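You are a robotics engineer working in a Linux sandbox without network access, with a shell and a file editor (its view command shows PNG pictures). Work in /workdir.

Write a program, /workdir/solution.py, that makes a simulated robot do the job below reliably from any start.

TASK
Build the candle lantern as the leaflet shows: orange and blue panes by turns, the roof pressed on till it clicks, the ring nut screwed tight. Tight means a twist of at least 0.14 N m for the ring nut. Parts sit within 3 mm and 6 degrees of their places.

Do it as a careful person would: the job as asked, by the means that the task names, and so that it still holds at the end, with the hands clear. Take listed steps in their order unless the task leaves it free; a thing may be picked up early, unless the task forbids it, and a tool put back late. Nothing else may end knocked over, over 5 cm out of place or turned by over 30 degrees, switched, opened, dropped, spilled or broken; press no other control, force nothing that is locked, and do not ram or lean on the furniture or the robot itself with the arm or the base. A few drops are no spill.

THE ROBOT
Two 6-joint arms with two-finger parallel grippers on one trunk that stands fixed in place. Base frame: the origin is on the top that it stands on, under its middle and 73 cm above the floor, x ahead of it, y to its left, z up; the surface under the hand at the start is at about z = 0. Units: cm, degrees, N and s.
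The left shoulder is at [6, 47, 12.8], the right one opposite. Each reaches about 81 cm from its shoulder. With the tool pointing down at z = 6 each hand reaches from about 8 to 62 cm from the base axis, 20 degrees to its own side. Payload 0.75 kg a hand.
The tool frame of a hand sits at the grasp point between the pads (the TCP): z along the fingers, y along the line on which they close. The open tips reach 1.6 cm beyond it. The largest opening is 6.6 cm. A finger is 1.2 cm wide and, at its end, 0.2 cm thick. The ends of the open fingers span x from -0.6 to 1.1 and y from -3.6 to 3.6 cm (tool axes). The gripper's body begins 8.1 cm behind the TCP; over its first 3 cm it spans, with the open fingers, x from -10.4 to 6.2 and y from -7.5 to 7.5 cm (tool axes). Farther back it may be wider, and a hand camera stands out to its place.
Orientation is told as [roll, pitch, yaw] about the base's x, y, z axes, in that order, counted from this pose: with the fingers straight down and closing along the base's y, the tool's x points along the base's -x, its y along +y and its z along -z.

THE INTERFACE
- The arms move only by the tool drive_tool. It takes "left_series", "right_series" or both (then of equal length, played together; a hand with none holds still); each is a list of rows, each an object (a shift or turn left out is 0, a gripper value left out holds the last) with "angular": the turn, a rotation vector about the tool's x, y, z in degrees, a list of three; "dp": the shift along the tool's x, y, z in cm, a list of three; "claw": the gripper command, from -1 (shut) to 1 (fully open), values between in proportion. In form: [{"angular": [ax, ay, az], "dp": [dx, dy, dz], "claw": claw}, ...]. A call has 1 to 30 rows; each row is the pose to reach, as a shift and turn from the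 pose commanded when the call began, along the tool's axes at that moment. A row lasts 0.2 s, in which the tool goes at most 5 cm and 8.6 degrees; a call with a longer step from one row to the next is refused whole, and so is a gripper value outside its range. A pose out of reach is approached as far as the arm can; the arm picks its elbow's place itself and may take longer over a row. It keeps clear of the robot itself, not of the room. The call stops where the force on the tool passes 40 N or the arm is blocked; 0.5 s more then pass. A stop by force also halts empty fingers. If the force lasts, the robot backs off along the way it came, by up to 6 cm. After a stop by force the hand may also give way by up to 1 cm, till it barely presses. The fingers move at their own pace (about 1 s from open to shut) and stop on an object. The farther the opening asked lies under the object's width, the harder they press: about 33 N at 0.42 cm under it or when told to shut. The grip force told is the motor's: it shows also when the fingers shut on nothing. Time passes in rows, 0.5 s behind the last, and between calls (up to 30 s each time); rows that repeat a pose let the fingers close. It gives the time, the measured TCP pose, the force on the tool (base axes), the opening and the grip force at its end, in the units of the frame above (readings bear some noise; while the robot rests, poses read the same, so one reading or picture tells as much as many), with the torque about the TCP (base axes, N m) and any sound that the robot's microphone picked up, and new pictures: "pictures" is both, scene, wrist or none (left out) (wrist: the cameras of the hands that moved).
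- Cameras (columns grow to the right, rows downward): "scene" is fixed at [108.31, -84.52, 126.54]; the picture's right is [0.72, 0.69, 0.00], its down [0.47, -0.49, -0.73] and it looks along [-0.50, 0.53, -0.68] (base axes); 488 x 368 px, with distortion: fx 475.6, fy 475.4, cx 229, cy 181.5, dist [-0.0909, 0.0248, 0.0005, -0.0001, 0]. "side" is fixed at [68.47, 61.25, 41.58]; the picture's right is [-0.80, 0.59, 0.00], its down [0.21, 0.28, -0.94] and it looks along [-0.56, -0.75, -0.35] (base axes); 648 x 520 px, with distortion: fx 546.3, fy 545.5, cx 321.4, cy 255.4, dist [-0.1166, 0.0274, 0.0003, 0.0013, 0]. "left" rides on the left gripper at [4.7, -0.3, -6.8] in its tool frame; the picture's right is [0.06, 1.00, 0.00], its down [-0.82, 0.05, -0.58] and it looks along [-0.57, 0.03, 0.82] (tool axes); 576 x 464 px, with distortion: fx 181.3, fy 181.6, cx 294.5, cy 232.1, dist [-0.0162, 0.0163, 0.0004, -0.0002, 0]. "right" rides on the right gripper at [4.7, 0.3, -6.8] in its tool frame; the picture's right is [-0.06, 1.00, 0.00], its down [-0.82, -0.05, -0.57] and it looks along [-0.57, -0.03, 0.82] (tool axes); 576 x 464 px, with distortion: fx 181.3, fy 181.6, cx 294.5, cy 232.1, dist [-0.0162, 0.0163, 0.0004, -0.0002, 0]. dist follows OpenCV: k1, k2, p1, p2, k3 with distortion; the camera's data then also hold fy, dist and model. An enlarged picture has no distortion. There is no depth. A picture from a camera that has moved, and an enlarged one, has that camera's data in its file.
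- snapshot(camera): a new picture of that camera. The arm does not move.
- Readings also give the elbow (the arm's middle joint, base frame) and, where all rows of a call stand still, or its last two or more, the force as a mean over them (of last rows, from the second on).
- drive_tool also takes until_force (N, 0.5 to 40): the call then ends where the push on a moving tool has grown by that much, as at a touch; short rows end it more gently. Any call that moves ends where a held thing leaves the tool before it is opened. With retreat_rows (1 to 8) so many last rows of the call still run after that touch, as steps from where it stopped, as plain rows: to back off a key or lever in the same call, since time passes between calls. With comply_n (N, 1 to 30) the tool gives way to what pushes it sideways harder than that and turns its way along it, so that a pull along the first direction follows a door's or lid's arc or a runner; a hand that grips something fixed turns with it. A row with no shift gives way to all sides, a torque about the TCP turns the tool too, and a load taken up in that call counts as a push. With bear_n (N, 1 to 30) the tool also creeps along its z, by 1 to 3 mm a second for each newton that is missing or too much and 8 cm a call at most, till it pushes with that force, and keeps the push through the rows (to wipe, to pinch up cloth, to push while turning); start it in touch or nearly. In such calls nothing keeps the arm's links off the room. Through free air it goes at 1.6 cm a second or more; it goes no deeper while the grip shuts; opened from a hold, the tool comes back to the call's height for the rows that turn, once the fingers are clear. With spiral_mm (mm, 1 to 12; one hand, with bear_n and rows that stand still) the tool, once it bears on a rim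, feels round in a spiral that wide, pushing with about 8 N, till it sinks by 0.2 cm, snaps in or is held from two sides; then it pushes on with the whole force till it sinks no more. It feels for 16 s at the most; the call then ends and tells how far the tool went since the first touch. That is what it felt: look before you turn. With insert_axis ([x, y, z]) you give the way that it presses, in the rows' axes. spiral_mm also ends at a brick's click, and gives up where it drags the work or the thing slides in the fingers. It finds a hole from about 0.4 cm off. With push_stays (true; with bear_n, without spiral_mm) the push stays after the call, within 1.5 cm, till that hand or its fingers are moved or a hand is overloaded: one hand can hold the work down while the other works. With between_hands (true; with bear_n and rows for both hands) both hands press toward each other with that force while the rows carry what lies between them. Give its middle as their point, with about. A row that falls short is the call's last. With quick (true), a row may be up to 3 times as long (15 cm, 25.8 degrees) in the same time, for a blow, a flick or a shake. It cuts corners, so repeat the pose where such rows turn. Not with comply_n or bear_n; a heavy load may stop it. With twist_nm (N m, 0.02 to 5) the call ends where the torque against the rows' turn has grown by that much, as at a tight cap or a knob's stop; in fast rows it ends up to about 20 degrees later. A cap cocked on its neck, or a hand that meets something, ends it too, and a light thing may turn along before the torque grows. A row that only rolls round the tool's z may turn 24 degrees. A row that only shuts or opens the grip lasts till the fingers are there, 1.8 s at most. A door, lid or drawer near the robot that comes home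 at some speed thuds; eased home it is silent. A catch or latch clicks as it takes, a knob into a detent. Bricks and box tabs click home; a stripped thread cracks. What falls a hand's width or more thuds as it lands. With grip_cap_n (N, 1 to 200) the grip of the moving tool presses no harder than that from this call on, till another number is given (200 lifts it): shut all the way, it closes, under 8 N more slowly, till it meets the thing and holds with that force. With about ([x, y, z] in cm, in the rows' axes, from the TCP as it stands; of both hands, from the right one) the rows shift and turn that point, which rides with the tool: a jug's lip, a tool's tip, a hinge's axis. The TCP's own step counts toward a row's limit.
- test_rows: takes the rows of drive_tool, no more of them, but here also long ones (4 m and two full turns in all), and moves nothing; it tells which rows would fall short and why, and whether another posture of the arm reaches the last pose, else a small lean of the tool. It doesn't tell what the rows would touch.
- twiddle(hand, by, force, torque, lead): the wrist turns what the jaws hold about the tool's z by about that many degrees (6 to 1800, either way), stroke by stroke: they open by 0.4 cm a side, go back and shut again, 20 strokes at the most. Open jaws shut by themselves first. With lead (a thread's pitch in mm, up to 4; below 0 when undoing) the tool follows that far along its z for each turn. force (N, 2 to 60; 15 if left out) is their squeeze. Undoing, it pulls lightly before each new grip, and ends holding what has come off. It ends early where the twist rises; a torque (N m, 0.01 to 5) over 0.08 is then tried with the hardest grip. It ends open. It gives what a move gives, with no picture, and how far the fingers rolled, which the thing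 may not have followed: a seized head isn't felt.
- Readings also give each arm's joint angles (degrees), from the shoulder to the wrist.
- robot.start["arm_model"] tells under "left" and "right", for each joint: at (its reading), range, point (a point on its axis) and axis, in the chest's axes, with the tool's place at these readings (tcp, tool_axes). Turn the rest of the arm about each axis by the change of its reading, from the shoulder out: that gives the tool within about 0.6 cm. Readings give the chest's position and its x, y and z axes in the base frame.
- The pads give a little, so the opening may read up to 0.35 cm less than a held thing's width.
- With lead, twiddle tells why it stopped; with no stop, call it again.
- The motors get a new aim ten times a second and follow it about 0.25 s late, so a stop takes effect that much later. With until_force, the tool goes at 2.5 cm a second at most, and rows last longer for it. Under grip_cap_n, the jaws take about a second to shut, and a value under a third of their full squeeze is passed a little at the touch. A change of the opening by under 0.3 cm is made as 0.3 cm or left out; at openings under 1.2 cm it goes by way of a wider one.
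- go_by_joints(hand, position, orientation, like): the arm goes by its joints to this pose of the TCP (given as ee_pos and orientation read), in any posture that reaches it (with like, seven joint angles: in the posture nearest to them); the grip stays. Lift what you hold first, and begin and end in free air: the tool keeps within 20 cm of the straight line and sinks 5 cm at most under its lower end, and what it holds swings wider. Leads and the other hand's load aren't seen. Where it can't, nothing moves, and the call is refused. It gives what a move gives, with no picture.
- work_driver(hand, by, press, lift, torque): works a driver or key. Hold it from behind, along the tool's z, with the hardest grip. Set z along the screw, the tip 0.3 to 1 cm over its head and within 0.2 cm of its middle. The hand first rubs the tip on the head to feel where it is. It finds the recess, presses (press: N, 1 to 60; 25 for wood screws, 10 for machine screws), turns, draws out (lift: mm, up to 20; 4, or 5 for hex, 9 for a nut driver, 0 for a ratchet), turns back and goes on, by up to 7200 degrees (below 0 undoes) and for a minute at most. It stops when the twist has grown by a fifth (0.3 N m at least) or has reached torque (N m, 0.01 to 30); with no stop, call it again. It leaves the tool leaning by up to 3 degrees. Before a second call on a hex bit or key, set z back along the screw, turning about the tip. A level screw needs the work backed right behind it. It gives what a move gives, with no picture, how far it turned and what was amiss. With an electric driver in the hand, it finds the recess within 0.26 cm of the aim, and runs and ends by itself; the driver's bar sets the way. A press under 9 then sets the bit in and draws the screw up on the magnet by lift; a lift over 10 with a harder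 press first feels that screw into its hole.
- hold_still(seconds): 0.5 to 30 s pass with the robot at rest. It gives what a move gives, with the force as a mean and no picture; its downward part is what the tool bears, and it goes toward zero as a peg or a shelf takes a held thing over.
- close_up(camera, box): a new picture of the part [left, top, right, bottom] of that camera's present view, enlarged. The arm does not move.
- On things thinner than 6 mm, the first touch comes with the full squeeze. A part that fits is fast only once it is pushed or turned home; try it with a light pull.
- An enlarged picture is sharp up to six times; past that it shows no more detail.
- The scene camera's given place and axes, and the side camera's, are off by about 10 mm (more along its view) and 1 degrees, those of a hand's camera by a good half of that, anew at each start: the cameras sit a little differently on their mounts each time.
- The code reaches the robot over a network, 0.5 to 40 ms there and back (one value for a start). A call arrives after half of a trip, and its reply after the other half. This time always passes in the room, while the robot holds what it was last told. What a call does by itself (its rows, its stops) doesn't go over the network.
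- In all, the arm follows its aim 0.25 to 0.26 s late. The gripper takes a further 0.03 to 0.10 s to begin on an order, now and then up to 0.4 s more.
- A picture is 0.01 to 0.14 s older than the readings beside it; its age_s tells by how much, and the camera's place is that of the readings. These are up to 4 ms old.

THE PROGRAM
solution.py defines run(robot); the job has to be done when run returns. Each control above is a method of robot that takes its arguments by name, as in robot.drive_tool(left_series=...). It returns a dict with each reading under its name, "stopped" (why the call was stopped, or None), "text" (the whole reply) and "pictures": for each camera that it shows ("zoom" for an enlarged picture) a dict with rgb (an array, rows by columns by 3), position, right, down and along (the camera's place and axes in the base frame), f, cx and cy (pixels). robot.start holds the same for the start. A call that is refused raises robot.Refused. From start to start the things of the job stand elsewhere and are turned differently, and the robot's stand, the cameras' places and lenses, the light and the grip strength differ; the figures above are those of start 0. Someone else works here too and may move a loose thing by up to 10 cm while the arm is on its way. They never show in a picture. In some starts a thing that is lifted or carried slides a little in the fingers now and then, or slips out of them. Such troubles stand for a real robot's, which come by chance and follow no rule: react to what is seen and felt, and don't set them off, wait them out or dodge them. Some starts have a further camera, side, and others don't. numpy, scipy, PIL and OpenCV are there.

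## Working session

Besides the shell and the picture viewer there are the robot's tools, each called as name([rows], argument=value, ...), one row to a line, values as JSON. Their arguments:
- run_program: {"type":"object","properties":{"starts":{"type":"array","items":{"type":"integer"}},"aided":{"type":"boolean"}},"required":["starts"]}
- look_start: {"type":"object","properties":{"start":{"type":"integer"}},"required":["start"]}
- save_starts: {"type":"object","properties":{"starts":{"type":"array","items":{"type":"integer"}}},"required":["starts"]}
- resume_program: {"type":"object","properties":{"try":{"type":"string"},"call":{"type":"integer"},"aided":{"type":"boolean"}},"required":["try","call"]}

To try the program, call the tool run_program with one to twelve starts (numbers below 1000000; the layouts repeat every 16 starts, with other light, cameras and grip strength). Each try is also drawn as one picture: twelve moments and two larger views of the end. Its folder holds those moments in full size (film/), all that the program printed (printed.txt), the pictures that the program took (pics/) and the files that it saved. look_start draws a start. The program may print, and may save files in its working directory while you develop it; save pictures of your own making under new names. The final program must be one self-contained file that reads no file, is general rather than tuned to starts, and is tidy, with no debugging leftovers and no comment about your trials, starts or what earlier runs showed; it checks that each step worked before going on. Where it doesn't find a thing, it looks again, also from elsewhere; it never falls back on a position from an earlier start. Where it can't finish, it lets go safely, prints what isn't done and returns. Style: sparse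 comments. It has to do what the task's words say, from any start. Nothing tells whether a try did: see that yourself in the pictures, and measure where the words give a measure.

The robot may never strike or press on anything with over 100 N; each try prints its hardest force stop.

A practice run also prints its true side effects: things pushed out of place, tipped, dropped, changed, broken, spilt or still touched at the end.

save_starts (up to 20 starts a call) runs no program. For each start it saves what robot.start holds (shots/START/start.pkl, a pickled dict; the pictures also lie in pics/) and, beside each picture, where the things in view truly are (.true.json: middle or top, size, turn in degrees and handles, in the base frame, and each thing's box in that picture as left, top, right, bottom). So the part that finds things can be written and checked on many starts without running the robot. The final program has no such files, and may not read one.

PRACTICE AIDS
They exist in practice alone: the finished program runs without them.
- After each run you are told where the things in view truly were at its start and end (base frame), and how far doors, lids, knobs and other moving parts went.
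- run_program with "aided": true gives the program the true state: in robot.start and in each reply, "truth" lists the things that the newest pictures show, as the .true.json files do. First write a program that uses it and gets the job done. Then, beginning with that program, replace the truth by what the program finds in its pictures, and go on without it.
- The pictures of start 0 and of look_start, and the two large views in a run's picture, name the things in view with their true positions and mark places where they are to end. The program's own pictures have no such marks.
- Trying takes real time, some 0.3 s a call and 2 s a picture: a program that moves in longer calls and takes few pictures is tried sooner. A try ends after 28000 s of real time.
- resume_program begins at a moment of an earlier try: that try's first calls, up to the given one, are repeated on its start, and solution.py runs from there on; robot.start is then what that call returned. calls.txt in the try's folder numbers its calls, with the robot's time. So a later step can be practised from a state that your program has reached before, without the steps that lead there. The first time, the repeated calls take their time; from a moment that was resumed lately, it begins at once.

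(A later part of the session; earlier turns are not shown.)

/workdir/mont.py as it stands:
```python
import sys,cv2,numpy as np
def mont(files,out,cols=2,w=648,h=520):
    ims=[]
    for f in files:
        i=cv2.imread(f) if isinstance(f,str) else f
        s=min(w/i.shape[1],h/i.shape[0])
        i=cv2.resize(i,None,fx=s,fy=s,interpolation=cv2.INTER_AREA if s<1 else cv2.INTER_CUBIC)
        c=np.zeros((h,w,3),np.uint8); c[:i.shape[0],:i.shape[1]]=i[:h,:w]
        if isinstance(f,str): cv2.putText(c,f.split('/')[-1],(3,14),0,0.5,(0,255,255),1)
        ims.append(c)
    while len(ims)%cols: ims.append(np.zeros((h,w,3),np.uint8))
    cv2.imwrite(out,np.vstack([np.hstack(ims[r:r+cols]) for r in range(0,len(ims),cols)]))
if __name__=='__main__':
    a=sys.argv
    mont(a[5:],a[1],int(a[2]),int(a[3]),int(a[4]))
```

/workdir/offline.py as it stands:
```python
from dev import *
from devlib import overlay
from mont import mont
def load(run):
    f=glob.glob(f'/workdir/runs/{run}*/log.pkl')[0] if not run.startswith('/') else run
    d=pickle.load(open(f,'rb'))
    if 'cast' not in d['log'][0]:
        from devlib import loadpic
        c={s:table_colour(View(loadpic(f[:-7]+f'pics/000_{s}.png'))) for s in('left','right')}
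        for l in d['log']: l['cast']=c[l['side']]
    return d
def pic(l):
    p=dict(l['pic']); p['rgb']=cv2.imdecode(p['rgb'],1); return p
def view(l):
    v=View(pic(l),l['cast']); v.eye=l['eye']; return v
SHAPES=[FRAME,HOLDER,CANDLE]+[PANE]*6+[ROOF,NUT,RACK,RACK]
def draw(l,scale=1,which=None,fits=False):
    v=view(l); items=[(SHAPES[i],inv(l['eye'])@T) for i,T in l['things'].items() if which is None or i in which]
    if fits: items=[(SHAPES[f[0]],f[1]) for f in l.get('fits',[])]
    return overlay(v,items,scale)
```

View /workdir/tmp/m1.png

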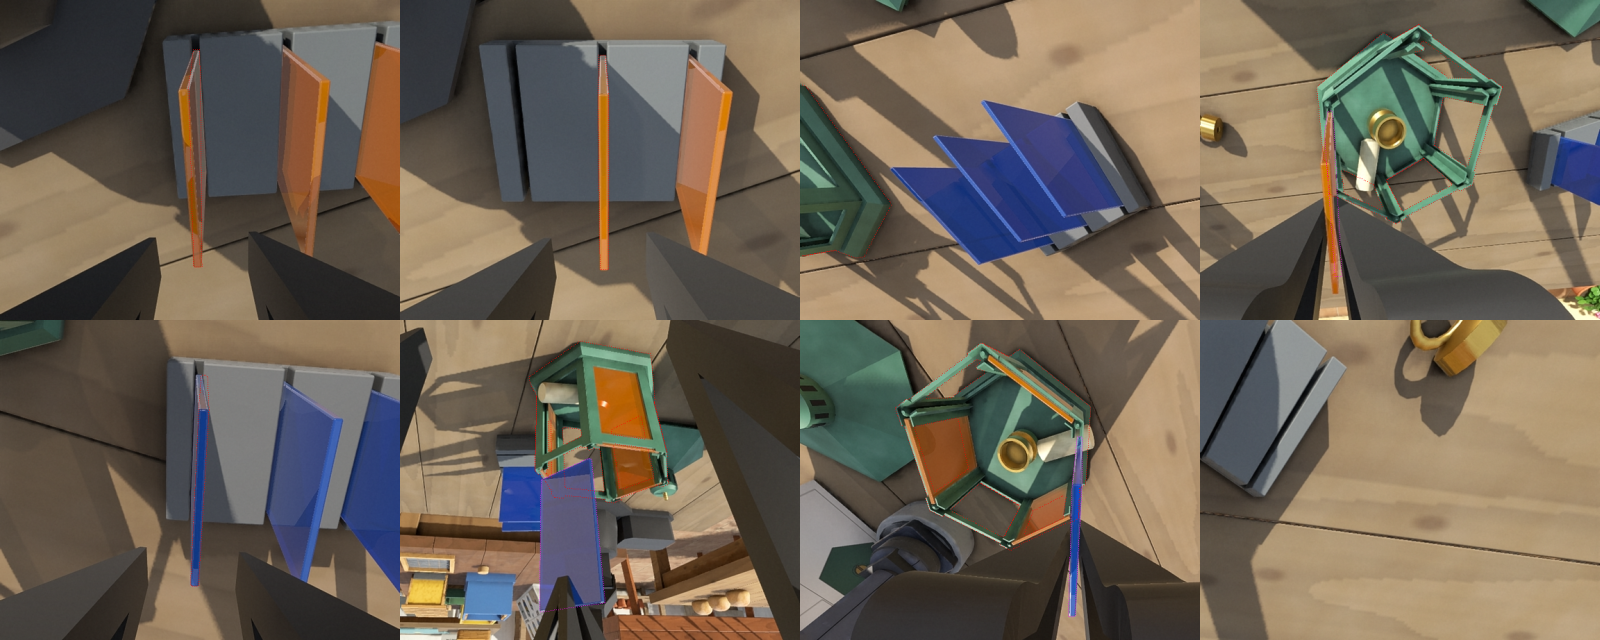

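```bash
cd /workdir && ls && wc -l src/*.py dev.py offline.py solution.py
```

```text
__pycache__
batch.py
batch2.py
colstat.py
dev.py
devlib.py
fitarm.py
fitarm2.py
fitdims.py
fitframe.py
lab.py
mont.py
offline.py
pics
plot.py
runs
shots
solution.py
src
start0
tmp
   83 src/a_geom.py
   49 src/b_kin.py
  239 src/c_vision.py
   74 src/d_shapes.py
   73 src/e_belief.py
  236 src/f_hand.py
  187 src/g_scene.py
  184 src/h_job.py
   80 dev.py
   20 offline.py
   38 solution.py
 1263 total
```

```bash
cd /workdir && cat src/a_geom.py src/b_kin.py src/c_vision.py
```

```text
"""Build the candle lantern: holder, candle, orange panes, blue panes, roof, ring nut.

Lengths are in cm, angles in degrees, poses are 4x4 matrices.
"""
from collections import namedtuple
from functools import cached_property, lru_cache
from itertools import product

import cv2
import numpy as np
from scipy.spatial import ConvexHull
from scipy.spatial.transform import Rotation

X, Y, Z = np.eye(3)
norm = np.linalg.norm


def turn(axis, angle):
    return cv2.Rodrigues(np.asarray(axis, float) * np.radians(angle))[0]


def pose(p=(0, 0, 0), R=None):
    T = np.eye(4)
    T[:3, 3] = p
    if R is not None:
        T[:3, :3] = R
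    return T


def spin(axis, angle):
    return pose(R=turn(axis, angle))


def flat(x, y, yaw=0.0, z=0.0):
    return pose((x, y, z), turn(Z, yaw))


def inv(T):
    return pose(-T[:3, :3].T @ T[:3, 3], T[:3, :3].T)


def apply(T, points):
    return np.asarray(points, float) @ T[:3, :3].T + T[:3, 3]


def rotvec(R):
    return Rotation.from_matrix(R[:3, :3]).as_rotvec(degrees=True)


def screw(d):
    return pose(d[:3], turn(d[3:], 1.0))


def unscrew(T):
    return np.r_[T[:3, 3], rotvec(T)]


def adjoint(T):
    """Takes a small shift and turn in T's own axes to the axes that T is given in."""
    R = T[:3, :3]
    return np.block([[R, np.radians(np.cross(T[:3, 3], R.T).T)], [np.zeros((3, 3)), R]])


def heading(v):
    return np.degrees(np.arctan2(v[1], v[0]))


def toward(angle):
    return np.array([np.cos(np.radians(angle)), np.sin(np.radians(angle)), 0.0])


def wrap(angle, period=360.0):
    return (angle + period / 2) % period - period / 2


def angle_between(a, b):
    return np.degrees(np.arctan2(norm(np.cross(a, b)), np.dot(a, b)))


def align(a, b):
    """The smallest rotation that takes direction a to direction b."""
    axis = np.cross(a, b)
    return turn(axis / max(norm(axis), 1e-12), angle_between(a, b))


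# ---------------------------------------------------------------- arm kinematics

DOWN = np.diag([-1.0, 1.0, -1.0])
UPPER_ARM, FOREARM, HAND = 30.594, 30.0, 19.97
UPPER_ARM_LEAN = 11.31
JOINT_RANGE = np.array([[-175, 175], [-104, 70], [2, 178], [-175, 175], [-105, 126], [-175, 175]], float)
TOOL_IN_WRIST = np.array([[0.0, 0.0, 1.0], [0.0, 1.0, 0.0], [-1.0, 0.0, 0.0]])


def down(yaw):
    return turn(Z, yaw) @ DOWN


class Kinematics:
    """Joints: waist, shoulder, elbow, forearm roll, wrist pitch, wrist roll."""

    def __init__(self, shoulder):
        self.shoulder = np.asarray(shoulder, float)

    def chain(self, q):
        """Tool pose, with a point and the direction of each joint axis."""
        R1 = turn(Z, q[0])
        elbow = self.shoulder + R1 @ turn(Y, q[1] + UPPER_ARM_LEAN) @ Z * UPPER_ARM
        R3 = R1 @ turn(Y, q[1] + q[2] - 90)
        wrist = elbow + R3 @ X * FOREARM
        R4 = R3 @ turn(X, q[3])
        R6 = R4 @ turn(Y, q[4]) @ turn(X, q[5])
        points = np.array([self.shoulder, self.shoulder, elbow, wrist, wrist, wrist])
        axes = np.array([Z, R1[:, 1], R1[:, 1], R3[:, 0], R4[:, 1], R6[:, 0]])
        return pose(wrist + R6[:, 0] * HAND, R6 @ TOOL_IN_WRIST), points, axes

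    def forward(self, q):
        return self.chain(q)[0]

    def inverse(self, T):
        """Joint angles with the elbow up and the wrist bent down, or None."""
        v = T[:3, 3] - HAND * T[:3, 2] - self.shoulder
        reach = norm(v)
        cosine = (reach ** 2 - UPPER_ARM ** 2 - FOREARM ** 2) / (2 * UPPER_ARM * FOREARM)
        if abs(cosine) >= 1:
            return None
        bend = np.arccos(cosine)
        lean = np.arctan2(norm(v[:2]), v[2]) - np.arctan2(FOREARM * np.sin(bend), UPPER_ARM + FOREARM * cosine)
        q = [heading(v), np.degrees(lean) - UPPER_ARM_LEAN, np.degrees(bend) + UPPER_ARM_LEAN]
        M = (turn(Z, q[0]) @ turn(Y, q[1] + q[2] - 90)).T @ T[:3, :3] @ TOOL_IN_WRIST.T
        wrist = np.arctan2(M[1, 0], -M[2, 0]), np.arccos(np.clip(M[0, 0], -1, 1)), np.arctan2(M[0, 1], M[0, 2])
        return np.r_[q, np.degrees(wrist)]


# ---------------------------------------------------------------- pictures and outline fitting

def ramp(value, middle, width):
    return np.clip((value - middle) / (2 * width) + 0.5, 0, 1)


Fit = namedtuple('Fit', 'pose information share count')


class View:
    """An undistorted picture with its log colour ratios, counted from the table's colour (`cast`)."""

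    def __init__(self, picture, cast=(0.0, 0.0)):
        rgb = np.asarray(picture['rgb'])
        self.f, self.centre = picture['f'], np.array([picture['cx'], picture['cy']])
        self.height, self.width = rgb.shape[:2]
        if picture.get('dist') is not None:
            K = np.array([[self.f, 0, self.centre[0]], [0, self.f, self.centre[1]], [0, 0, 1]])
            raw = K.copy()
            raw[1, 1] = picture.get('fy', self.f)
            maps = cv2.initUndistortRectifyMap(raw, np.array(picture['dist'], float), None, K,
                                               (self.width, self.height), cv2.CV_32FC1)
            rgb = cv2.remap(rgb, *maps, cv2.INTER_LINEAR, borderMode=cv2.BORDER_REPLICATE)
        axes = np.array([picture['right'], picture['down'], picture['along']], float).T
        self.read = pose(picture['position'], Rotation.from_matrix(axes).as_matrix())
        self.rgb = rgb
        log = np.log(cv2.GaussianBlur(rgb.astype(np.float32), (0, 0), 0.7) + 12)
        self.light = log[..., 1]
        self.red = log[..., 0] - self.light - np.float32(cast[0])
        self.blue = log[..., 2] - self.light + 0.13 * (self.light - 5) - np.float32(cast[1])

    def project(self, points):
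        points = np.asarray(points, float)
        return self.centre + self.f * points[..., :2] / np.maximum(points[..., 2:], 0.3)

    def rays(self, pixels):
        xy = (np.asarray(pixels, float) - self.centre) / self.f
        return np.concatenate([xy, np.ones_like(xy[..., :1])], -1)

    def inside(self, pixels, margin=1):
        return ((pixels >= margin) & (pixels < [self.width - 1 - margin, self.height - 1 - margin])).all(-1)

    def colour(self, name):
        """How surely each pixel has this colour, from 0 to 1."""
        red, blue = self.red, self.blue
        warm = red + 0.28 * np.minimum(blue, 0)
        if name == 'green':
            return ramp(-red, 0.27, 0.14) * ramp(-blue, -0.36, 0.1)
        if name == 'orange':
            return ramp(warm, 0.13, 0.1)
        if name == 'blue':
            return ramp(blue, 0.3, 0.2)
        if name == 'brass':
            return ramp(-blue, 0.24, 0.16) * ramp(-warm, -0.15, 0.06)
        return ramp(blue - red, 0.12, 0.06) * ramp(self.light - 1.5 * np.maximum(blue - red - 0.2, 0), 4.7, 0.15)

    def contrast(self, name):
        """What outlines are sought in. Wax has no hue of its own, so any change counts there."""
        if name == 'wax':
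            return np.dstack([1.2 * self.light, 6 * self.red, 4 * self.blue])
        return self.colour(name)


def sample(image, pixels):
    pixels = np.asarray(pixels, np.float32)
    return cv2.remap(image, pixels[..., 0], pixels[..., 1], cv2.INTER_LINEAR, borderMode=cv2.BORDER_REPLICATE)


def table_colour(view):
    spots = np.stack(np.meshgrid(np.arange(10, 38), np.arange(-40, 40), 0), -1).reshape(-1, 3)
    pixels = view.project(apply(inv(view.read), spots))
    pixels = pixels[view.inside(pixels) & (pixels[:, 1] < 0.45 * view.height)][None]
    red, blue = sample(view.red, pixels), sample(view.blue, pixels)
    wood = (np.abs(red - 0.13) < 0.15) & (np.abs(blue + 0.2) < 0.15)
    return (np.median(red[wood]), np.median(blue[wood])) if wood.sum() > 50 else (0.13, -0.2)


class Solid:
    """A union of convex pieces, each given by its corners."""

    def __init__(self, pieces):
        self.pieces = [np.asarray(piece, float) for piece in pieces]
        self.points = np.vstack(self.pieces)
        self.starts = np.cumsum([0] + [len(piece) for piece in self.pieces])
        self.middle = (self.points.min(0) + self.points.max(0)) / 2
        self.radius = norm(self.points - self.middle, axis=1).max()

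    @cached_property
    def hulls(self):
        return [ConvexHull(piece) for piece in self.pieces]

    @cached_property
    def planes(self):
        planes = [np.unique(hull.equations.round(4), axis=0) for hull in self.hulls]
        return np.vstack(planes), np.cumsum([0] + [len(p) for p in planes[:-1]])

    @cached_property
    def skin(self):
        """Points spread over the surface, about 1.3 cm apart."""
        points = []
        for hull in self.hulls:
            for a, b, c in hull.points[hull.simplices]:
                n = int(max(norm(a - b), norm(b - c), norm(c - a)) / 0.9) + 1
                i, j = np.triu_indices(n + 1)
                points.append(a + np.outer(i / n, b - a) + np.outer((n - j) / n, c - a))
        points = np.vstack([self.points] + points)
        return points[np.unique(np.round(points / 1.3), axis=0, return_index=True)[1]]

    def distance(self, points):
        """Lower bound on each point's distance from the solid; negative inside."""
        planes, starts = self.planes
        return np.maximum.reduceat(points @ planes[:, :3].T + planes[:, 3], starts, axis=1).min(1)

    def hides(self, eye, points):
        """Which of the points lie behind the solid as seen from `eye`."""
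        planes, starts = self.planes
        first, last = planes[:, :3] @ eye + planes[:, 3], points @ planes[:, :3].T + planes[:, 3]
        crossing = first / np.where(first == last, 1e-9, first - last)
        enter = np.where(first > 0, np.where(last < first, crossing, 2), 0)
        leave = np.where((first <= 0) & (last > 0), crossing, 1)
        return (np.maximum.reduceat(enter, starts, axis=1) < np.minimum.reduceat(leave, starts, axis=1)).any(1)

    def outlines(self, view, T):
        points = apply(T, self.points)
        pixels = np.clip(view.project(points), -2e4, 2e4)
        loops = [a + cv2.convexHull(pixels[a:b].astype(np.float32), returnPoints=False)[:, 0]
                 for a, b in zip(self.starts, self.starts[1:]) if points[a:b, 2].max() > 0.3]
        return points, pixels, loops

    def mask(self, view, T, outlines=None):
        _, pixels, loops = outlines or self.outlines(view, T)
        mask = np.zeros((view.height, view.width), np.uint8)
        for loop in loops:
            cv2.fillConvexPoly(mask, np.round(pixels[loop] * 16).astype(np.int32), 1, cv2.LINE_8, 4)
        return mask

    def contour(self, view, T, spacing):
        """Points on the silhouette (in the solid's axes), their pixels and outward normals, and the mask."""
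        outlines = points, pixels, loops = self.outlines(view, T)
        mask = self.mask(view, T, outlines).astype(np.float32)
        if not loops:
            return np.zeros((0, 3)), np.zeros((0, 2)), np.zeros((0, 2)), mask, None
        a, b = np.concatenate(loops), np.concatenate([np.roll(loop, -1) for loop in loops])
        along = pixels[b] - pixels[a]
        length = np.maximum(norm(along, axis=1), 1e-6)
        ends = np.cumsum(np.minimum(length, 1000))
        marks = np.arange(spacing / 2, ends[-1], spacing)
        k = np.searchsorted(ends, marks)
        share = 1 - (ends[k] - marks) / np.minimum(length[k], 1000)
        a, b = a[k], b[k]
        share = share * points[a, 2] / (share * points[a, 2] + (1 - share) * points[b, 2])
        own = self.points[a] + (self.points[b] - self.points[a]) * share[:, None]
        seen = apply(T, own)
        at = view.project(seen)
        normal = along[k][:, ::-1] * [1, -1] / length[k, None]
        keep = view.inside(at, 3) & (seen[:, 2] > 0.5)
        if keep.any():
            keep[keep] = sample(mask, at[keep, None] + normal[keep, None] * np.array([[1.6], [3.0]])).max(1) < 0.3
        return own[keep], at[keep], normal[keep], mask, (a[keep], b[keep], share[keep])


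def peak(curves):
    """Sub-sample place of each row's maximum."""
    k = np.clip(curves.argmax(1), 1, curves.shape[1] - 2)
    before, top, after = (curves[np.arange(len(k)), k + i] for i in (-1, 0, 1))
    bend = np.minimum(before - 2 * top + after, -1e-6)
    return k + np.clip(0.5 * (before - after) / bend, -1, 1), top


def find_edges(view, solid, T, image, hidden, reach, spacing=5.0):
    """Match the silhouette against a colour map along its normals, up to `reach` pixels either way."""
    own, at, normal, mask, source = solid.contour(view, T, spacing)
    if not len(own):
        return own, at, normal, np.zeros(0), source
    step = max(1.0, reach / 10)
    shifts, half = int(np.ceil(reach / step)) + 1, 4 if reach < 4 else 7
    offsets = np.arange(-shifts - half, shifts + half + 1) * step
    line = at[:, None] + normal[:, None] * offsets[:, None]
    depth = apply(T, own)[:, 2, None, None]
    beside = view.rays(at[:, None] + normal[:, None] * np.array([[-3.0], [3.0]]) * step) * depth
    keep = ~hidden(beside.reshape(-1, 3)).reshape(-1, 2).any(1)
    near = np.arange(-half, half + 1)
    template = sample(mask, line[:, shifts:shifts + 2 * half + 1])
    template[:, half - 1:half + 2] = [1, 0.5, 0]
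    window = np.exp(-(near / (0.7 * half)) ** 2)
    template = (template - (template @ window / window.sum())[:, None]) * window
    template /= np.abs(template).sum(1, keepdims=True) / 2
    profiles = np.lib.stride_tricks.sliding_window_view(sample(image, line), 2 * half + 1, axis=1)
    curves = np.einsum('ns...k,nk->ns...', profiles, template)
    curves = curves if curves.ndim == 2 else norm(curves, axis=2)
    place, strength = peak(curves * (1 - 0.25 * np.linspace(-1, 1, 2 * shifts + 1) ** 2))
    found = at + normal * ((place - shifts) * step)[:, None]
    return own[keep], found[keep], normal[keep], strength[keep], tuple(s[keep] for s in source)


def fit_outline(view, solid, start, image, hidden, prior, spread, reach):
    """Refine a solid's pose in the camera's axes; `spread` is the prior's covariance in the solid's own axes."""
    stiffness = np.eye(7) / 0.6 ** 2
    stiffness[:6, :6] = np.linalg.inv(spread)
    T, swell = start, 0.0
    grain = np.clip(view.f / max(apply(T, solid.middle)[2], 3.0) / 28, 1.0, 2.0)
    ratio = max(reach / (3 * grain), 1.3)
    for reach in 3 * grain * np.r_[np.geomspace(ratio, 1, 2 + int(2.5 * np.log(ratio))), 1]:
        own, found, normal, strength, _ = find_edges(view, solid, T, image, hidden, reach)
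        count = len(own)
        if count < 8:
            return Fit(T, np.zeros((6, 6)), 0.0, count)
        trust = ramp(strength, 0.3, 0.15) * min(1.0, 80 / count)
        scale = reach / 3.75
        for _ in range(4):
            seen = apply(T, own)
            miss = ((found - view.project(seen)) * normal).sum(1) - swell
            slope = view.f / seen[:, 2:] * np.c_[normal, -(normal * seen[:, :2]).sum(1) / seen[:, 2]] @ T[:3, :3]
            J = np.c_[slope, np.radians(np.cross(own, slope)), np.ones(count)]
            weight = trust / (scale ** 2 + miss ** 2)
            information = J.T @ (J * weight[:, None])
            offset = np.r_[unscrew(inv(prior) @ T), swell]
            step = np.linalg.solve(information + stiffness, J.T @ (weight * miss) - stiffness @ offset)
            T, swell = T @ screw(step[:6]), swell + step[6]
    share = np.mean((strength > 0.25) & (np.abs(miss) < 1.8 * grain))
    shared = information[6, :6]
    return Fit(T, information[:6, :6] - np.outer(shared, shared) / (information + stiffness)[6, 6], share, count)


def overlap_shift(view, solid, T, image, reach):
    """Swing the solid about the camera to where its mask best covers the colour."""
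    shrink = max(1.0, reach / 25)
    small = dict(dsize=None, fx=1 / shrink, fy=1 / shrink, interpolation=cv2.INTER_AREA)
    mask = cv2.resize(solid.mask(view, T).astype(np.float32), **small)
    if mask.sum() < 1:
        return T, 0.0
    pad = int(reach / shrink)
    gain = cv2.copyMakeBorder(cv2.resize(image - 0.4, **small), pad, pad, pad, pad, cv2.BORDER_CONSTANT)
    _, best, _, place = cv2.minMaxLoc(cv2.matchTemplate(gain, mask, cv2.TM_CCORR))
    middle = apply(T, solid.middle)
    moved = view.rays(view.project(middle) + (np.array(place) - pad) * shrink)
    return pose(R=align(middle, moved)) @ T, best * shrink ** 2
```

```bash
cd /workdir && cat src/d_shapes.py src/e_belief.py src/f_hand.py
```

```text
# ---------------------------------------------------------------- shapes (origin under the middle, z up)

def box(xs, ys, zs):
    return [(x, y, z) for x in xs for y in ys for z in zs]


def lathe(*profile, sides=24):
    return [toward(360 * k / sides) * r + Z * z for r, z in profile for k in range(sides)]


def hexagon(*profile):
    return [toward(30 + 60 * k) * a / np.cos(np.pi / 6) + Z * z for a, z in profile for k in range(6)]


def around(pieces):
    return [apply(spin(Z, 60 * k), piece) for k in range(6) for piece in pieces]


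def corner_strip(section, sign):
    return [(a, sign * s, z) for a, z in section for s in (2.51, a * np.tan(np.pi / 6))]


def ring(radius, tube, height, segments=16):
    def section(k):
        out = turn(Y, 360 * k / segments) @ X
        return [Z * height + out * (radius + tube * c) + Y * tube * s for c, s, _ in map(toward, range(0, 360, 45))]
    return [section(k) + section(k + 1) for k in range(segments)]


FLOOR, FRAME_TOP, RAIL_TOP, SLOT_APOTHEM = 1.4, 11.5, 11.2, 5.72
PEG_TOP, CUP_FLOOR, HOLDER_TOP, CANDLE_TOP, PANE_HEIGHT = 2.9, 3.4, 5.2, 5.48, 10.0
PANE_PITCH, RACK_FLOOR = 4.0, 0.6
CHIMNEY_TOP, STUD_TOP, RING_MIDDLE = 7.37, 8.4, 3.22

STILE = (6.12, FLOOR), (5.92, FLOOR), (5.92, RAIL_TOP), (6.04, FRAME_TOP), (6.12, FRAME_TOP)
LIP = (5.32, FLOOR), (5.53, FLOOR), (5.53, RAIL_TOP), (5.39, FRAME_TOP), (5.32, FRAME_TOP)
FRAME = Solid([hexagon((6.93, 0), (6.93, 0.7), (6.38, FLOOR))] + around(
    [corner_strip(section, sign) for section in (STILE, LIP) for sign in (1, -1)]
    + [box((5.92, 6.12), (-2.51, 2.51), zs) for zs in ((FLOOR, 2.3), (10.4, RAIL_TOP))]
    + [np.add(lathe((0.23, FLOOR), (0.23, 11.1), (0.09, 11.4), sides=8), (SLOT_APOTHEM, 3.3, 0))]))
HOLDER = Solid([lathe((1.59, 0), (1.59, 1.85), (1.18, 2.25)), lathe((1.18, 2.25), (1.18, 3.05)),
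                lathe((1.18, 3.05), (1.44, 3.4), (1.44, HOLDER_TOP))])
CANDLE = Solid([lathe((1.1, 0), (1.1, CANDLE_TOP), (0.15, 5.8))])
PANE = Solid([box((-2.95, 2.95), (-0.15, 0.15), (0, PANE_HEIGHT))])
RACK = Solid([box((-3.6, 3.6), (-5.4, 5.4), (0, 2.6))])
ROOF = Solid([hexagon((6.6, 0), (6.6, 0.7)), hexagon((7.07, 0.7), (7.07, 0.92), (1.6, 4.6)),
              lathe((1.88, 4.0), (1.88, 6.97), (1.5, CHIMNEY_TOP))])
NUT = Solid([lathe((1.34, 0), (1.34, 1.4), (0.55, 1.87), sides=16)] + ring(1.41, 0.245, RING_MIDDLE))

FRAME_BULK = Solid([hexagon((6.93, 0), (6.93, FLOOR))] + around([box((5.5, 6.12), (-3.3, 3.3), (0, FRAME_TOP))]))
ROOF_BULK = Solid([hexagon((7.05, 0), (7.05, 1.2), (1.6, 4.6)), lathe((1.9, 4), (1.9, STUD_TOP), sides=8)])
HOLDER_BULK = Solid([lathe((1.65, 0), (1.55, HOLDER_TOP), sides=8)])
CANDLE_BULK = Solid([lathe((1.15, 0), (1.15, 6.3), sides=8)])
NUT_BULK = Solid([lathe((1.4, 0), (1.4, 1.9), sides=8), box((-1.7, 1.7), (-0.25, 0.25), (1.9, 4.9))])

ARM_FOOT = [lathe((10.5, 0), (10.5, 2), sides=8), lathe((7.5, 0), (7, 9), (4.5, 16), sides=8)]
FIXTURES = Solid([lathe((5.0, 0), (5.0, 5.5), sides=12), lathe((4.0, 0), (3.5, 11), sides=12),
                  lathe((2.3, 10), sides=8) + list(np.add(lathe((2.6, 60), sides=8), (-9, 0, 0)))]
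                 + [np.add(piece, (6, y, 0)) for piece in ARM_FOOT for y in (47, -47)])
LEAFLET = Solid([box((-35, -12), (-23, 23), (0,)) + box((-35, -22), (-23, 23), (27,))])

PALM = Solid([box((-3, 3), (-7.5, 7.5), (-11.3, -8.1)), box((3, 6.2), (-2, 2), (-11.3, -5.6)),
              box((-10.4, -3), (-3, 3), (-15.5, -9)), box((-3.2, 3.2), (-3.2, 3.2), (-22, -11.3))])
LINK = Solid([box((-FOREARM, 1), (-2.6, 2.6), (-2.6, 2.6))])


@lru_cache(maxsize=256)
def fingers(opening):
    """Both fingers in the tool's axes."""
    section = box((-0.3, 0.75), (0, 0.25), (1.6,)) + box((-2.0, 2.2), (0, 3.7), (-5.4,))
    pieces = [section, box((-2.0, 2.2), (0, 4.0), (-8.1, -5.4))]
    return Solid([np.add(piece, (0, opening / 2, 0)) * (1, sign, 1) for piece in pieces for sign in (1, -1)])


# ---------------------------------------------------------------- what is known, and how well

class Unknown:
    """Six estimated numbers: a pose, or the offsets of an arm's joints."""

    def __init__(self, belief, value, spread):
        self.belief, self.value = belief, value
        self.span = slice(6 * len(belief.unknowns), 6 * len(belief.unknowns) + 6)
        belief.unknowns.append(self)
        belief.covariance = np.pad(belief.covariance, (0, 6))
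        self.loosen(spread)

    def shift(self, step):
        self.value = self.value + step if self.value.ndim == 1 else self.value @ screw(step)

    def loosen(self, spread, axes=np.eye(3), keep=1.0):
        """Add doubt along and about `axes` (columns, in its own axes); `keep` scales what was there."""
        covariance, both = self.belief.covariance, np.kron(np.eye(2), axes)
        covariance[self.span] *= keep
        covariance[:, self.span] *= keep
        covariance[self.span, self.span] += both @ np.diag(np.square(spread)) @ both.T

    def jacobian(self, twists):
        J = np.zeros((6, len(self.belief.covariance)))
        J[:, self.span] = twists
        return J


class Belief:
    """A Kalman filter over the arms' calibration and the poses of the things."""

    def __init__(self):
        self.unknowns, self.covariance = [], np.zeros((0, 0))

    def predict(self, eye, thing):
        """A thing's pose in a camera's axes, its covariance and its Jacobian. Both come as (pose, Jacobian)."""
        H = adjoint(inv(thing[0])) @ (thing[1] - eye[1])
        return inv(eye[0]) @ thing[0], H @ self.covariance @ H.T + 1e-6 * np.eye(6), H

    def update(self, H, spread, shift, information):
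        gain = self.covariance @ H.T
        step = gain @ np.linalg.solve(spread, shift)
        self.covariance -= gain @ np.linalg.solve(np.eye(6) + information @ spread, information) @ gain.T
        self.covariance = (self.covariance + self.covariance.T) / 2
        for unknown in self.unknowns:
            unknown.shift(step[unknown.span])


class Thing:
    """A part or a rack. Its pose is kept relative to its parent: the table (None), a hand or another thing."""

    def __init__(self, belief, name, colour, shape, bulk):
        self.name, self.colour, self.shape, self.bulk = name, colour, shape, bulk
        self.place, self.parent, self.found = Unknown(belief, np.eye(4), np.zeros(6)), None, False

    @property
    def pose(self):
        return self.place.value if self.parent is None else self.parent.pose @ self.place.value

    def linearised(self):
        T = self.pose
        J = self.place.jacobian(adjoint(T))
        return T, J if self.parent is None else J + self.parent.linearised()[1]

    def put(self, parent, T, spread):
        self.parent, self.place.value, self.found = parent, T, True
        self.doubt(spread, keep=0.0)

    def doubt(self, spread, keep=1.0):
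        """The spread is given in the parent's axes."""
        self.place.loosen(spread, self.place.value[:3, :3].T, keep)


# ---------------------------------------------------------------- one arm with its hand and camera

OPEN = 6.6
BASE_DOUBT = np.array([0.35, 0.35, 0.1, 0.04, 0.04, 0.04])
JOINT_DOUBT = np.array([1.2, 0.35, 0.35, 2.5, 2.0, 2.2])
MOUNT_DOUBT = np.array([0.4, 0.4, 0.4, 0.5, 0.5, 0.5])
WOBBLE = np.array([0.04, 0.04, 0.04, 0.1, 0.1, 0.1])
SHOULDER, ROLL = np.eye(6)[[1, 5]]
STOP_SCATTER = np.array([0.06, 0.22, 0.12, 0.12, 0.12, 0.15])


class Trouble(Exception):
    """A step did not go as meant."""


class Hand:
    """Joint angles are those that the robot reads; poses are the calibrated ones."""

    def __init__(self, robot, side, belief):
        self.robot, self.side, self.sign = robot, side, 1 if side == 'left' else -1
        self.arm = Kinematics((6, 47 * self.sign, 12.8))
        self.base = Unknown(belief, np.eye(4), BASE_DOUBT)
        self.offsets = Unknown(belief, np.zeros(6), JOINT_DOUBT)
        self.mount = Unknown(belief, np.eye(4), MOUNT_DOUBT)
        self.wobble = Unknown(belief, np.eye(4), WOBBLE)
        self.held, self.other, self.claw, self.q = None, None, 1.0, None
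        self.take(robot.start)
        self.aim, self.rest = self.q, self.arm.inverse(pose((31, 41 * self.sign, 26), down(-13 * self.sign)))
        self.first = View(robot.start['pictures'][side])
        self.lens, self.cast = inv(self.arm.forward(self.q)) @ self.first.read, table_colour(self.first)

    def take(self, reply):
        angles = Rotation.from_euler('xyz', reply[self.side + '_orientation'], degrees=True)
        T = pose(reply[self.side + '_ee_pos'], angles.as_matrix() @ DOWN)
        joints = np.array(reply[self.side + '_joint angles'])[[0, 1, 3, 4, 5, 6]]
        joints = joints * [-self.sign, 1, 1, -self.sign, 1, -self.sign]
        q = self.arm.inverse(T)
        self.stand(q if q is not None and np.abs(q - joints).max() < 1 else joints)
        self.opening = reply[self.side + '_grip_width']
        self.force, self.torque = np.array(reply[self.side + '_wrist_force']), np.array(reply[self.side + '_torque'])

    def stand(self, q):
        """What calibration leaves unexplained fades as the arm leaves a posture."""
        if self.q is not None:
            keep = np.exp(-norm(q - self.q) / 25)
            self.wobble.value = screw(keep * unscrew(self.wobble.value))
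            self.wobble.loosen(WOBBLE * np.sqrt(1 - keep ** 2), keep=keep)
        self.q = q

    def forget_calibration(self):
        for unknown, doubt in ((self.base, BASE_DOUBT), (self.offsets, JOINT_DOUBT), (self.mount, MOUNT_DOUBT)):
            unknown.loosen(doubt, keep=0.0)

    def pose_at(self, q):
        return self.base.value @ self.arm.forward(q + self.offsets.value) @ self.wobble.value

    @property
    def pose(self):
        return self.pose_at(self.q)

    def twists(self, q):
        _, points, axes = self.arm.chain(q + self.offsets.value)
        return np.c_[np.radians(np.cross(points, axes)), axes].T

    def linearised(self, q=None):
        q = self.q if q is None else q
        T = self.pose_at(q)
        return T, self.base.jacobian(np.eye(6)) + self.offsets.jacobian(self.twists(q)) + self.wobble.jacobian(adjoint(T))

    def eye(self, q=None):
        T, J = self.linearised(q)
        T = T @ self.lens @ self.mount.value
        return T, J + self.mount.jacobian(adjoint(T))

    def joints_for(self, T, bend=16.0):
        """Joint angles for a pose, or None if it is too near a joint's end or a singular posture."""
        q = self.arm.inverse(inv(self.base.value) @ T @ inv(self.wobble.value))
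        if q is None:
            return None
        q = q - self.offsets.value
        inside = (q > JOINT_RANGE[:, 0] + 4).all() and (q < JOINT_RANGE[:, 1] - 4).all()
        return q if inside and q[2] > UPPER_ARM_LEAN + bend and q[4] > 18 else None

    def line(self, start, end, step=1.0):
        """Joint angles along a straight move, or None."""
        d = unscrew(inv(start) @ end)
        shares = np.linspace(0, 1, 2 + int(max(norm(d[:3]), norm(d[3:]) / 5) / step))
        path = [self.joints_for(start @ screw(d * s), bend=10.0) for s in shares]
        if any(q is None for q in path) or np.abs(np.diff(path, axis=0)).max() > 40:
            return None

    def body(self, q=None, opening=None):
        """Fingers, palm, forearm and upper arm as (solid, pose)."""
        q = self.q if q is None else q
        T, (_, points, axes) = self.pose_at(q), self.arm.chain(q + self.offsets.value)
        links = [(LINK, pose(end, np.c_[way, axes[2], np.cross(way, axes[2])]))
                 for end, way in ((points[3], axes[3]), (points[2], (points[2] - points[1]) / UPPER_ARM))]
        return [(fingers(round(self.opening if opening is None else opening, 1)), T), (PALM, T)] + links

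    def command_for(self, q, way):
        """Soft joints sag and stick: the command that brings them to q when they move this way (-1, 0, 1)."""
        points = self.arm.chain(q)[1] - self.arm.shoulder
        load = 0.075 * norm(points[2, :2]) + 0.105 * norm(points[3, :2])
        sag = np.array([0, 0.35 + 0.176 * load, 0.265, 0, 0.06, 0])
        friction = np.array([0.13, 0.575 + 0.084 * load, 0.485, 0.18, 0.26, 0.24])
        return q - sag + friction * way

    def send(self, commands, **options):
        """Play joint commands as rows of tool poses."""
        commands = [np.asarray(q, float) for q in commands]
        while commands:
            origin, rows, last = inv(self.arm.forward(self.aim)), [], self.aim
            while commands and len(rows) < 30:
                step = unscrew(inv(self.arm.forward(last)) @ self.arm.forward(commands[0]))
                if norm(step[:3]) > 4.8 or norm(step[3:]) > 8.0:
                    commands.insert(0, (last + commands[0]) / 2)
                    continue
                d = unscrew(origin @ self.arm.forward(commands[0]))
                if norm(d[3:]) > 150:
                    break
                rows.append({'dp': d[:3].tolist(), 'angular': d[3:].tolist(), 'claw': self.claw})
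                last = commands.pop(0)
            reply = self.robot.drive_tool(**{self.side + '_series': rows}, **options)
            self.aim = last
            self.take(reply)
            if reply['stopped']:
                self.aim = self.command_for(self.q, 0)
                raise Trouble(f"the {self.side} arm was stopped: {reply['stopped']}")
        return reply

    def synchronise(self):
        """Make the commanded pose known again. The hand must be in free air."""
        q = self.command_for(self.q, 0)
        T = self.arm.forward(q)
        angles = Rotation.from_matrix(T[:3, :3] @ DOWN).as_euler('xyz', degrees=True)
        self.take(self.robot.go_by_joints(hand=self.side, position=T[:3, 3].tolist(), orientation=angles.tolist()))
        self.aim = q

    def follow(self, path, speed=3.5):
        """Go along joint waypoints, easing in and out; speed is in cm a row."""
        path = np.vstack([self.q, path])
        path = np.vstack([np.linspace(a, b, 2 + int(np.abs(b - a).max() / 4))[:-1] for a, b in zip(path, path[1:])]
                         + [path[-1]])
        poses = [self.arm.forward(q) for q in path]
        steps = np.array([unscrew(inv(a) @ b) for a, b in zip(poses, poses[1:])])
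        rows = np.max([norm(steps[:, :3], axis=1) / speed, norm(steps[:, 3:], axis=1) / 7.5,
                       np.abs(np.diff(path, axis=0)).max(1) / 10], axis=0)
        marks = np.r_[0, np.cumsum(rows + 1e-6)]
        count = int(marks[-1]) + 3
        pace = np.cumsum(np.minimum(np.minimum(np.arange(1, count + 1), np.arange(count, 0, -1)), 2.5))
        commands, anchor, way = [], self.q, np.zeros(6)
        for mark in pace / pace[-1] * marks[-1]:
            q = np.array([np.interp(mark, marks, column) for column in path.T])
            moved = np.abs(q - anchor) > 0.08
            way, anchor = np.where(moved, np.sign(q - anchor), way), np.where(moved, q, anchor)
            commands.append(self.command_for(q, way))
        self.send(commands + commands[-1:])

    def slide(self, T, speed=1.5):
        path = self.line(self.pose, T)
        if path is None:
            raise Trouble(f'the {self.side} arm cannot reach')
        self.follow(path[1:], speed)

    def settle(self, T, tip=(0, 0, 0), tolerance=(0.05, 0.05, 0.25, 0.8, 0.8, 0.8), tries=12):
        """Nudge as few joints as will do, till the point `tip` of the hand is where the pose T puts it."""
        extra = np.zeros((6, 2))
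        for _ in range(tries):
            here = apply(self.pose, tip)
            error = np.r_[apply(T, tip) - here, rotvec(T @ inv(self.pose))] / tolerance
            if norm(error) < 1.5:
                return True
            J = adjoint(pose(-here)) @ self.twists(self.q) / np.array(tolerance)[:, None]
            best, step = np.inf, None
            for chosen in map(np.array, product((False, True), repeat=6)):
                if chosen.any():
                    trial = np.zeros(6)
                    A = J[:, chosen]
                    trial[chosen] = np.linalg.solve(A.T @ A + 0.05 * np.eye(chosen.sum()), A.T @ error)
                    trial = np.sign(trial) * np.maximum(np.abs(trial), 1.5 * STOP_SCATTER)
                    cost = norm(error - J @ trial) ** 2 + 0.5 * norm(A * STOP_SCATTER[chosen]) ** 2
                    if cost < best:
                        best, step = cost, trial
            before, way, side = self.q, np.sign(step), (step > 0).astype(int)
            self.send([self.command_for(before + step, way) + way * extra[range(6), side]] * 2)
            gone = (self.q - before) * way
            short = np.where(gone < 0.04, np.minimum(np.abs(step), STOP_SCATTER), 0.6 * (np.abs(step) - gone))
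            extra[range(6), side] += np.where(way != 0, np.clip(short, -0.4, 0.4), 0)
        return False

    def dip(self, depth):
        """Go down by the shoulder alone, so that the other joints stay put. Gives the depth reached."""
        start, height = self.q, self.pose[2, 3]
        step = SHOULDER * depth / self.lever
        for extra in (0.0, 0.35, 0.7, 1.05):
            self.send([self.command_for(start + step * s, SHOULDER) + SHOULDER * extra for s in (0.5, 1, 1)])
            if height - self.pose[2, 3] > depth - 0.25:
                break
        return height - self.pose[2, 3]

    @property
    def lever(self):
        """How far the hand sinks for each degree of the shoulder."""
        return np.radians(norm(self.pose[:2, 3] - self.arm.shoulder[:2]))

    def grip(self, opening, force=200):
        self.claw = float(np.clip(opening / 3.3 - 1, -1, 1))
        self.send([self.command_for(self.q, 0)] * 2, grip_cap_n=force)
        for _ in range(4):
            before = self.opening
            self.send([self.aim] * 2)
            if abs(self.opening - before) < 0.03:
                break

    def pixels(self, points, q=None):
        """Where points lie in the camera's whole picture."""
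        return self.first.project(apply(inv(self.eye(q)[0]), points))

    def look(self, points=None):
        """A picture, enlarged to show these points if any are given."""
        if points is None:
            return self.view(self.robot.snapshot(camera=self.side)['pictures'][self.side])
        size = np.array([self.first.width, self.first.height])
        pixels = np.clip(self.pixels(points), 0, size)
        half = size / 2 * np.clip(((np.ptp(pixels, axis=0) + 16) / size).max(), 1 / 6, 0.95)
        middle = np.clip((pixels.min(0) + pixels.max(0)) / 2, half, size - half)
        box = np.r_[middle - half, middle + half].round().astype(int).tolist()
        return self.view(self.robot.close_up(camera=self.side, box=box)['pictures']['zoom'])

    def view(self, picture):
        view = View(picture, self.cast)
        view.hand, view.q, view.opening, view.other = self, self.q, self.opening, self.other.body()
        return view
```

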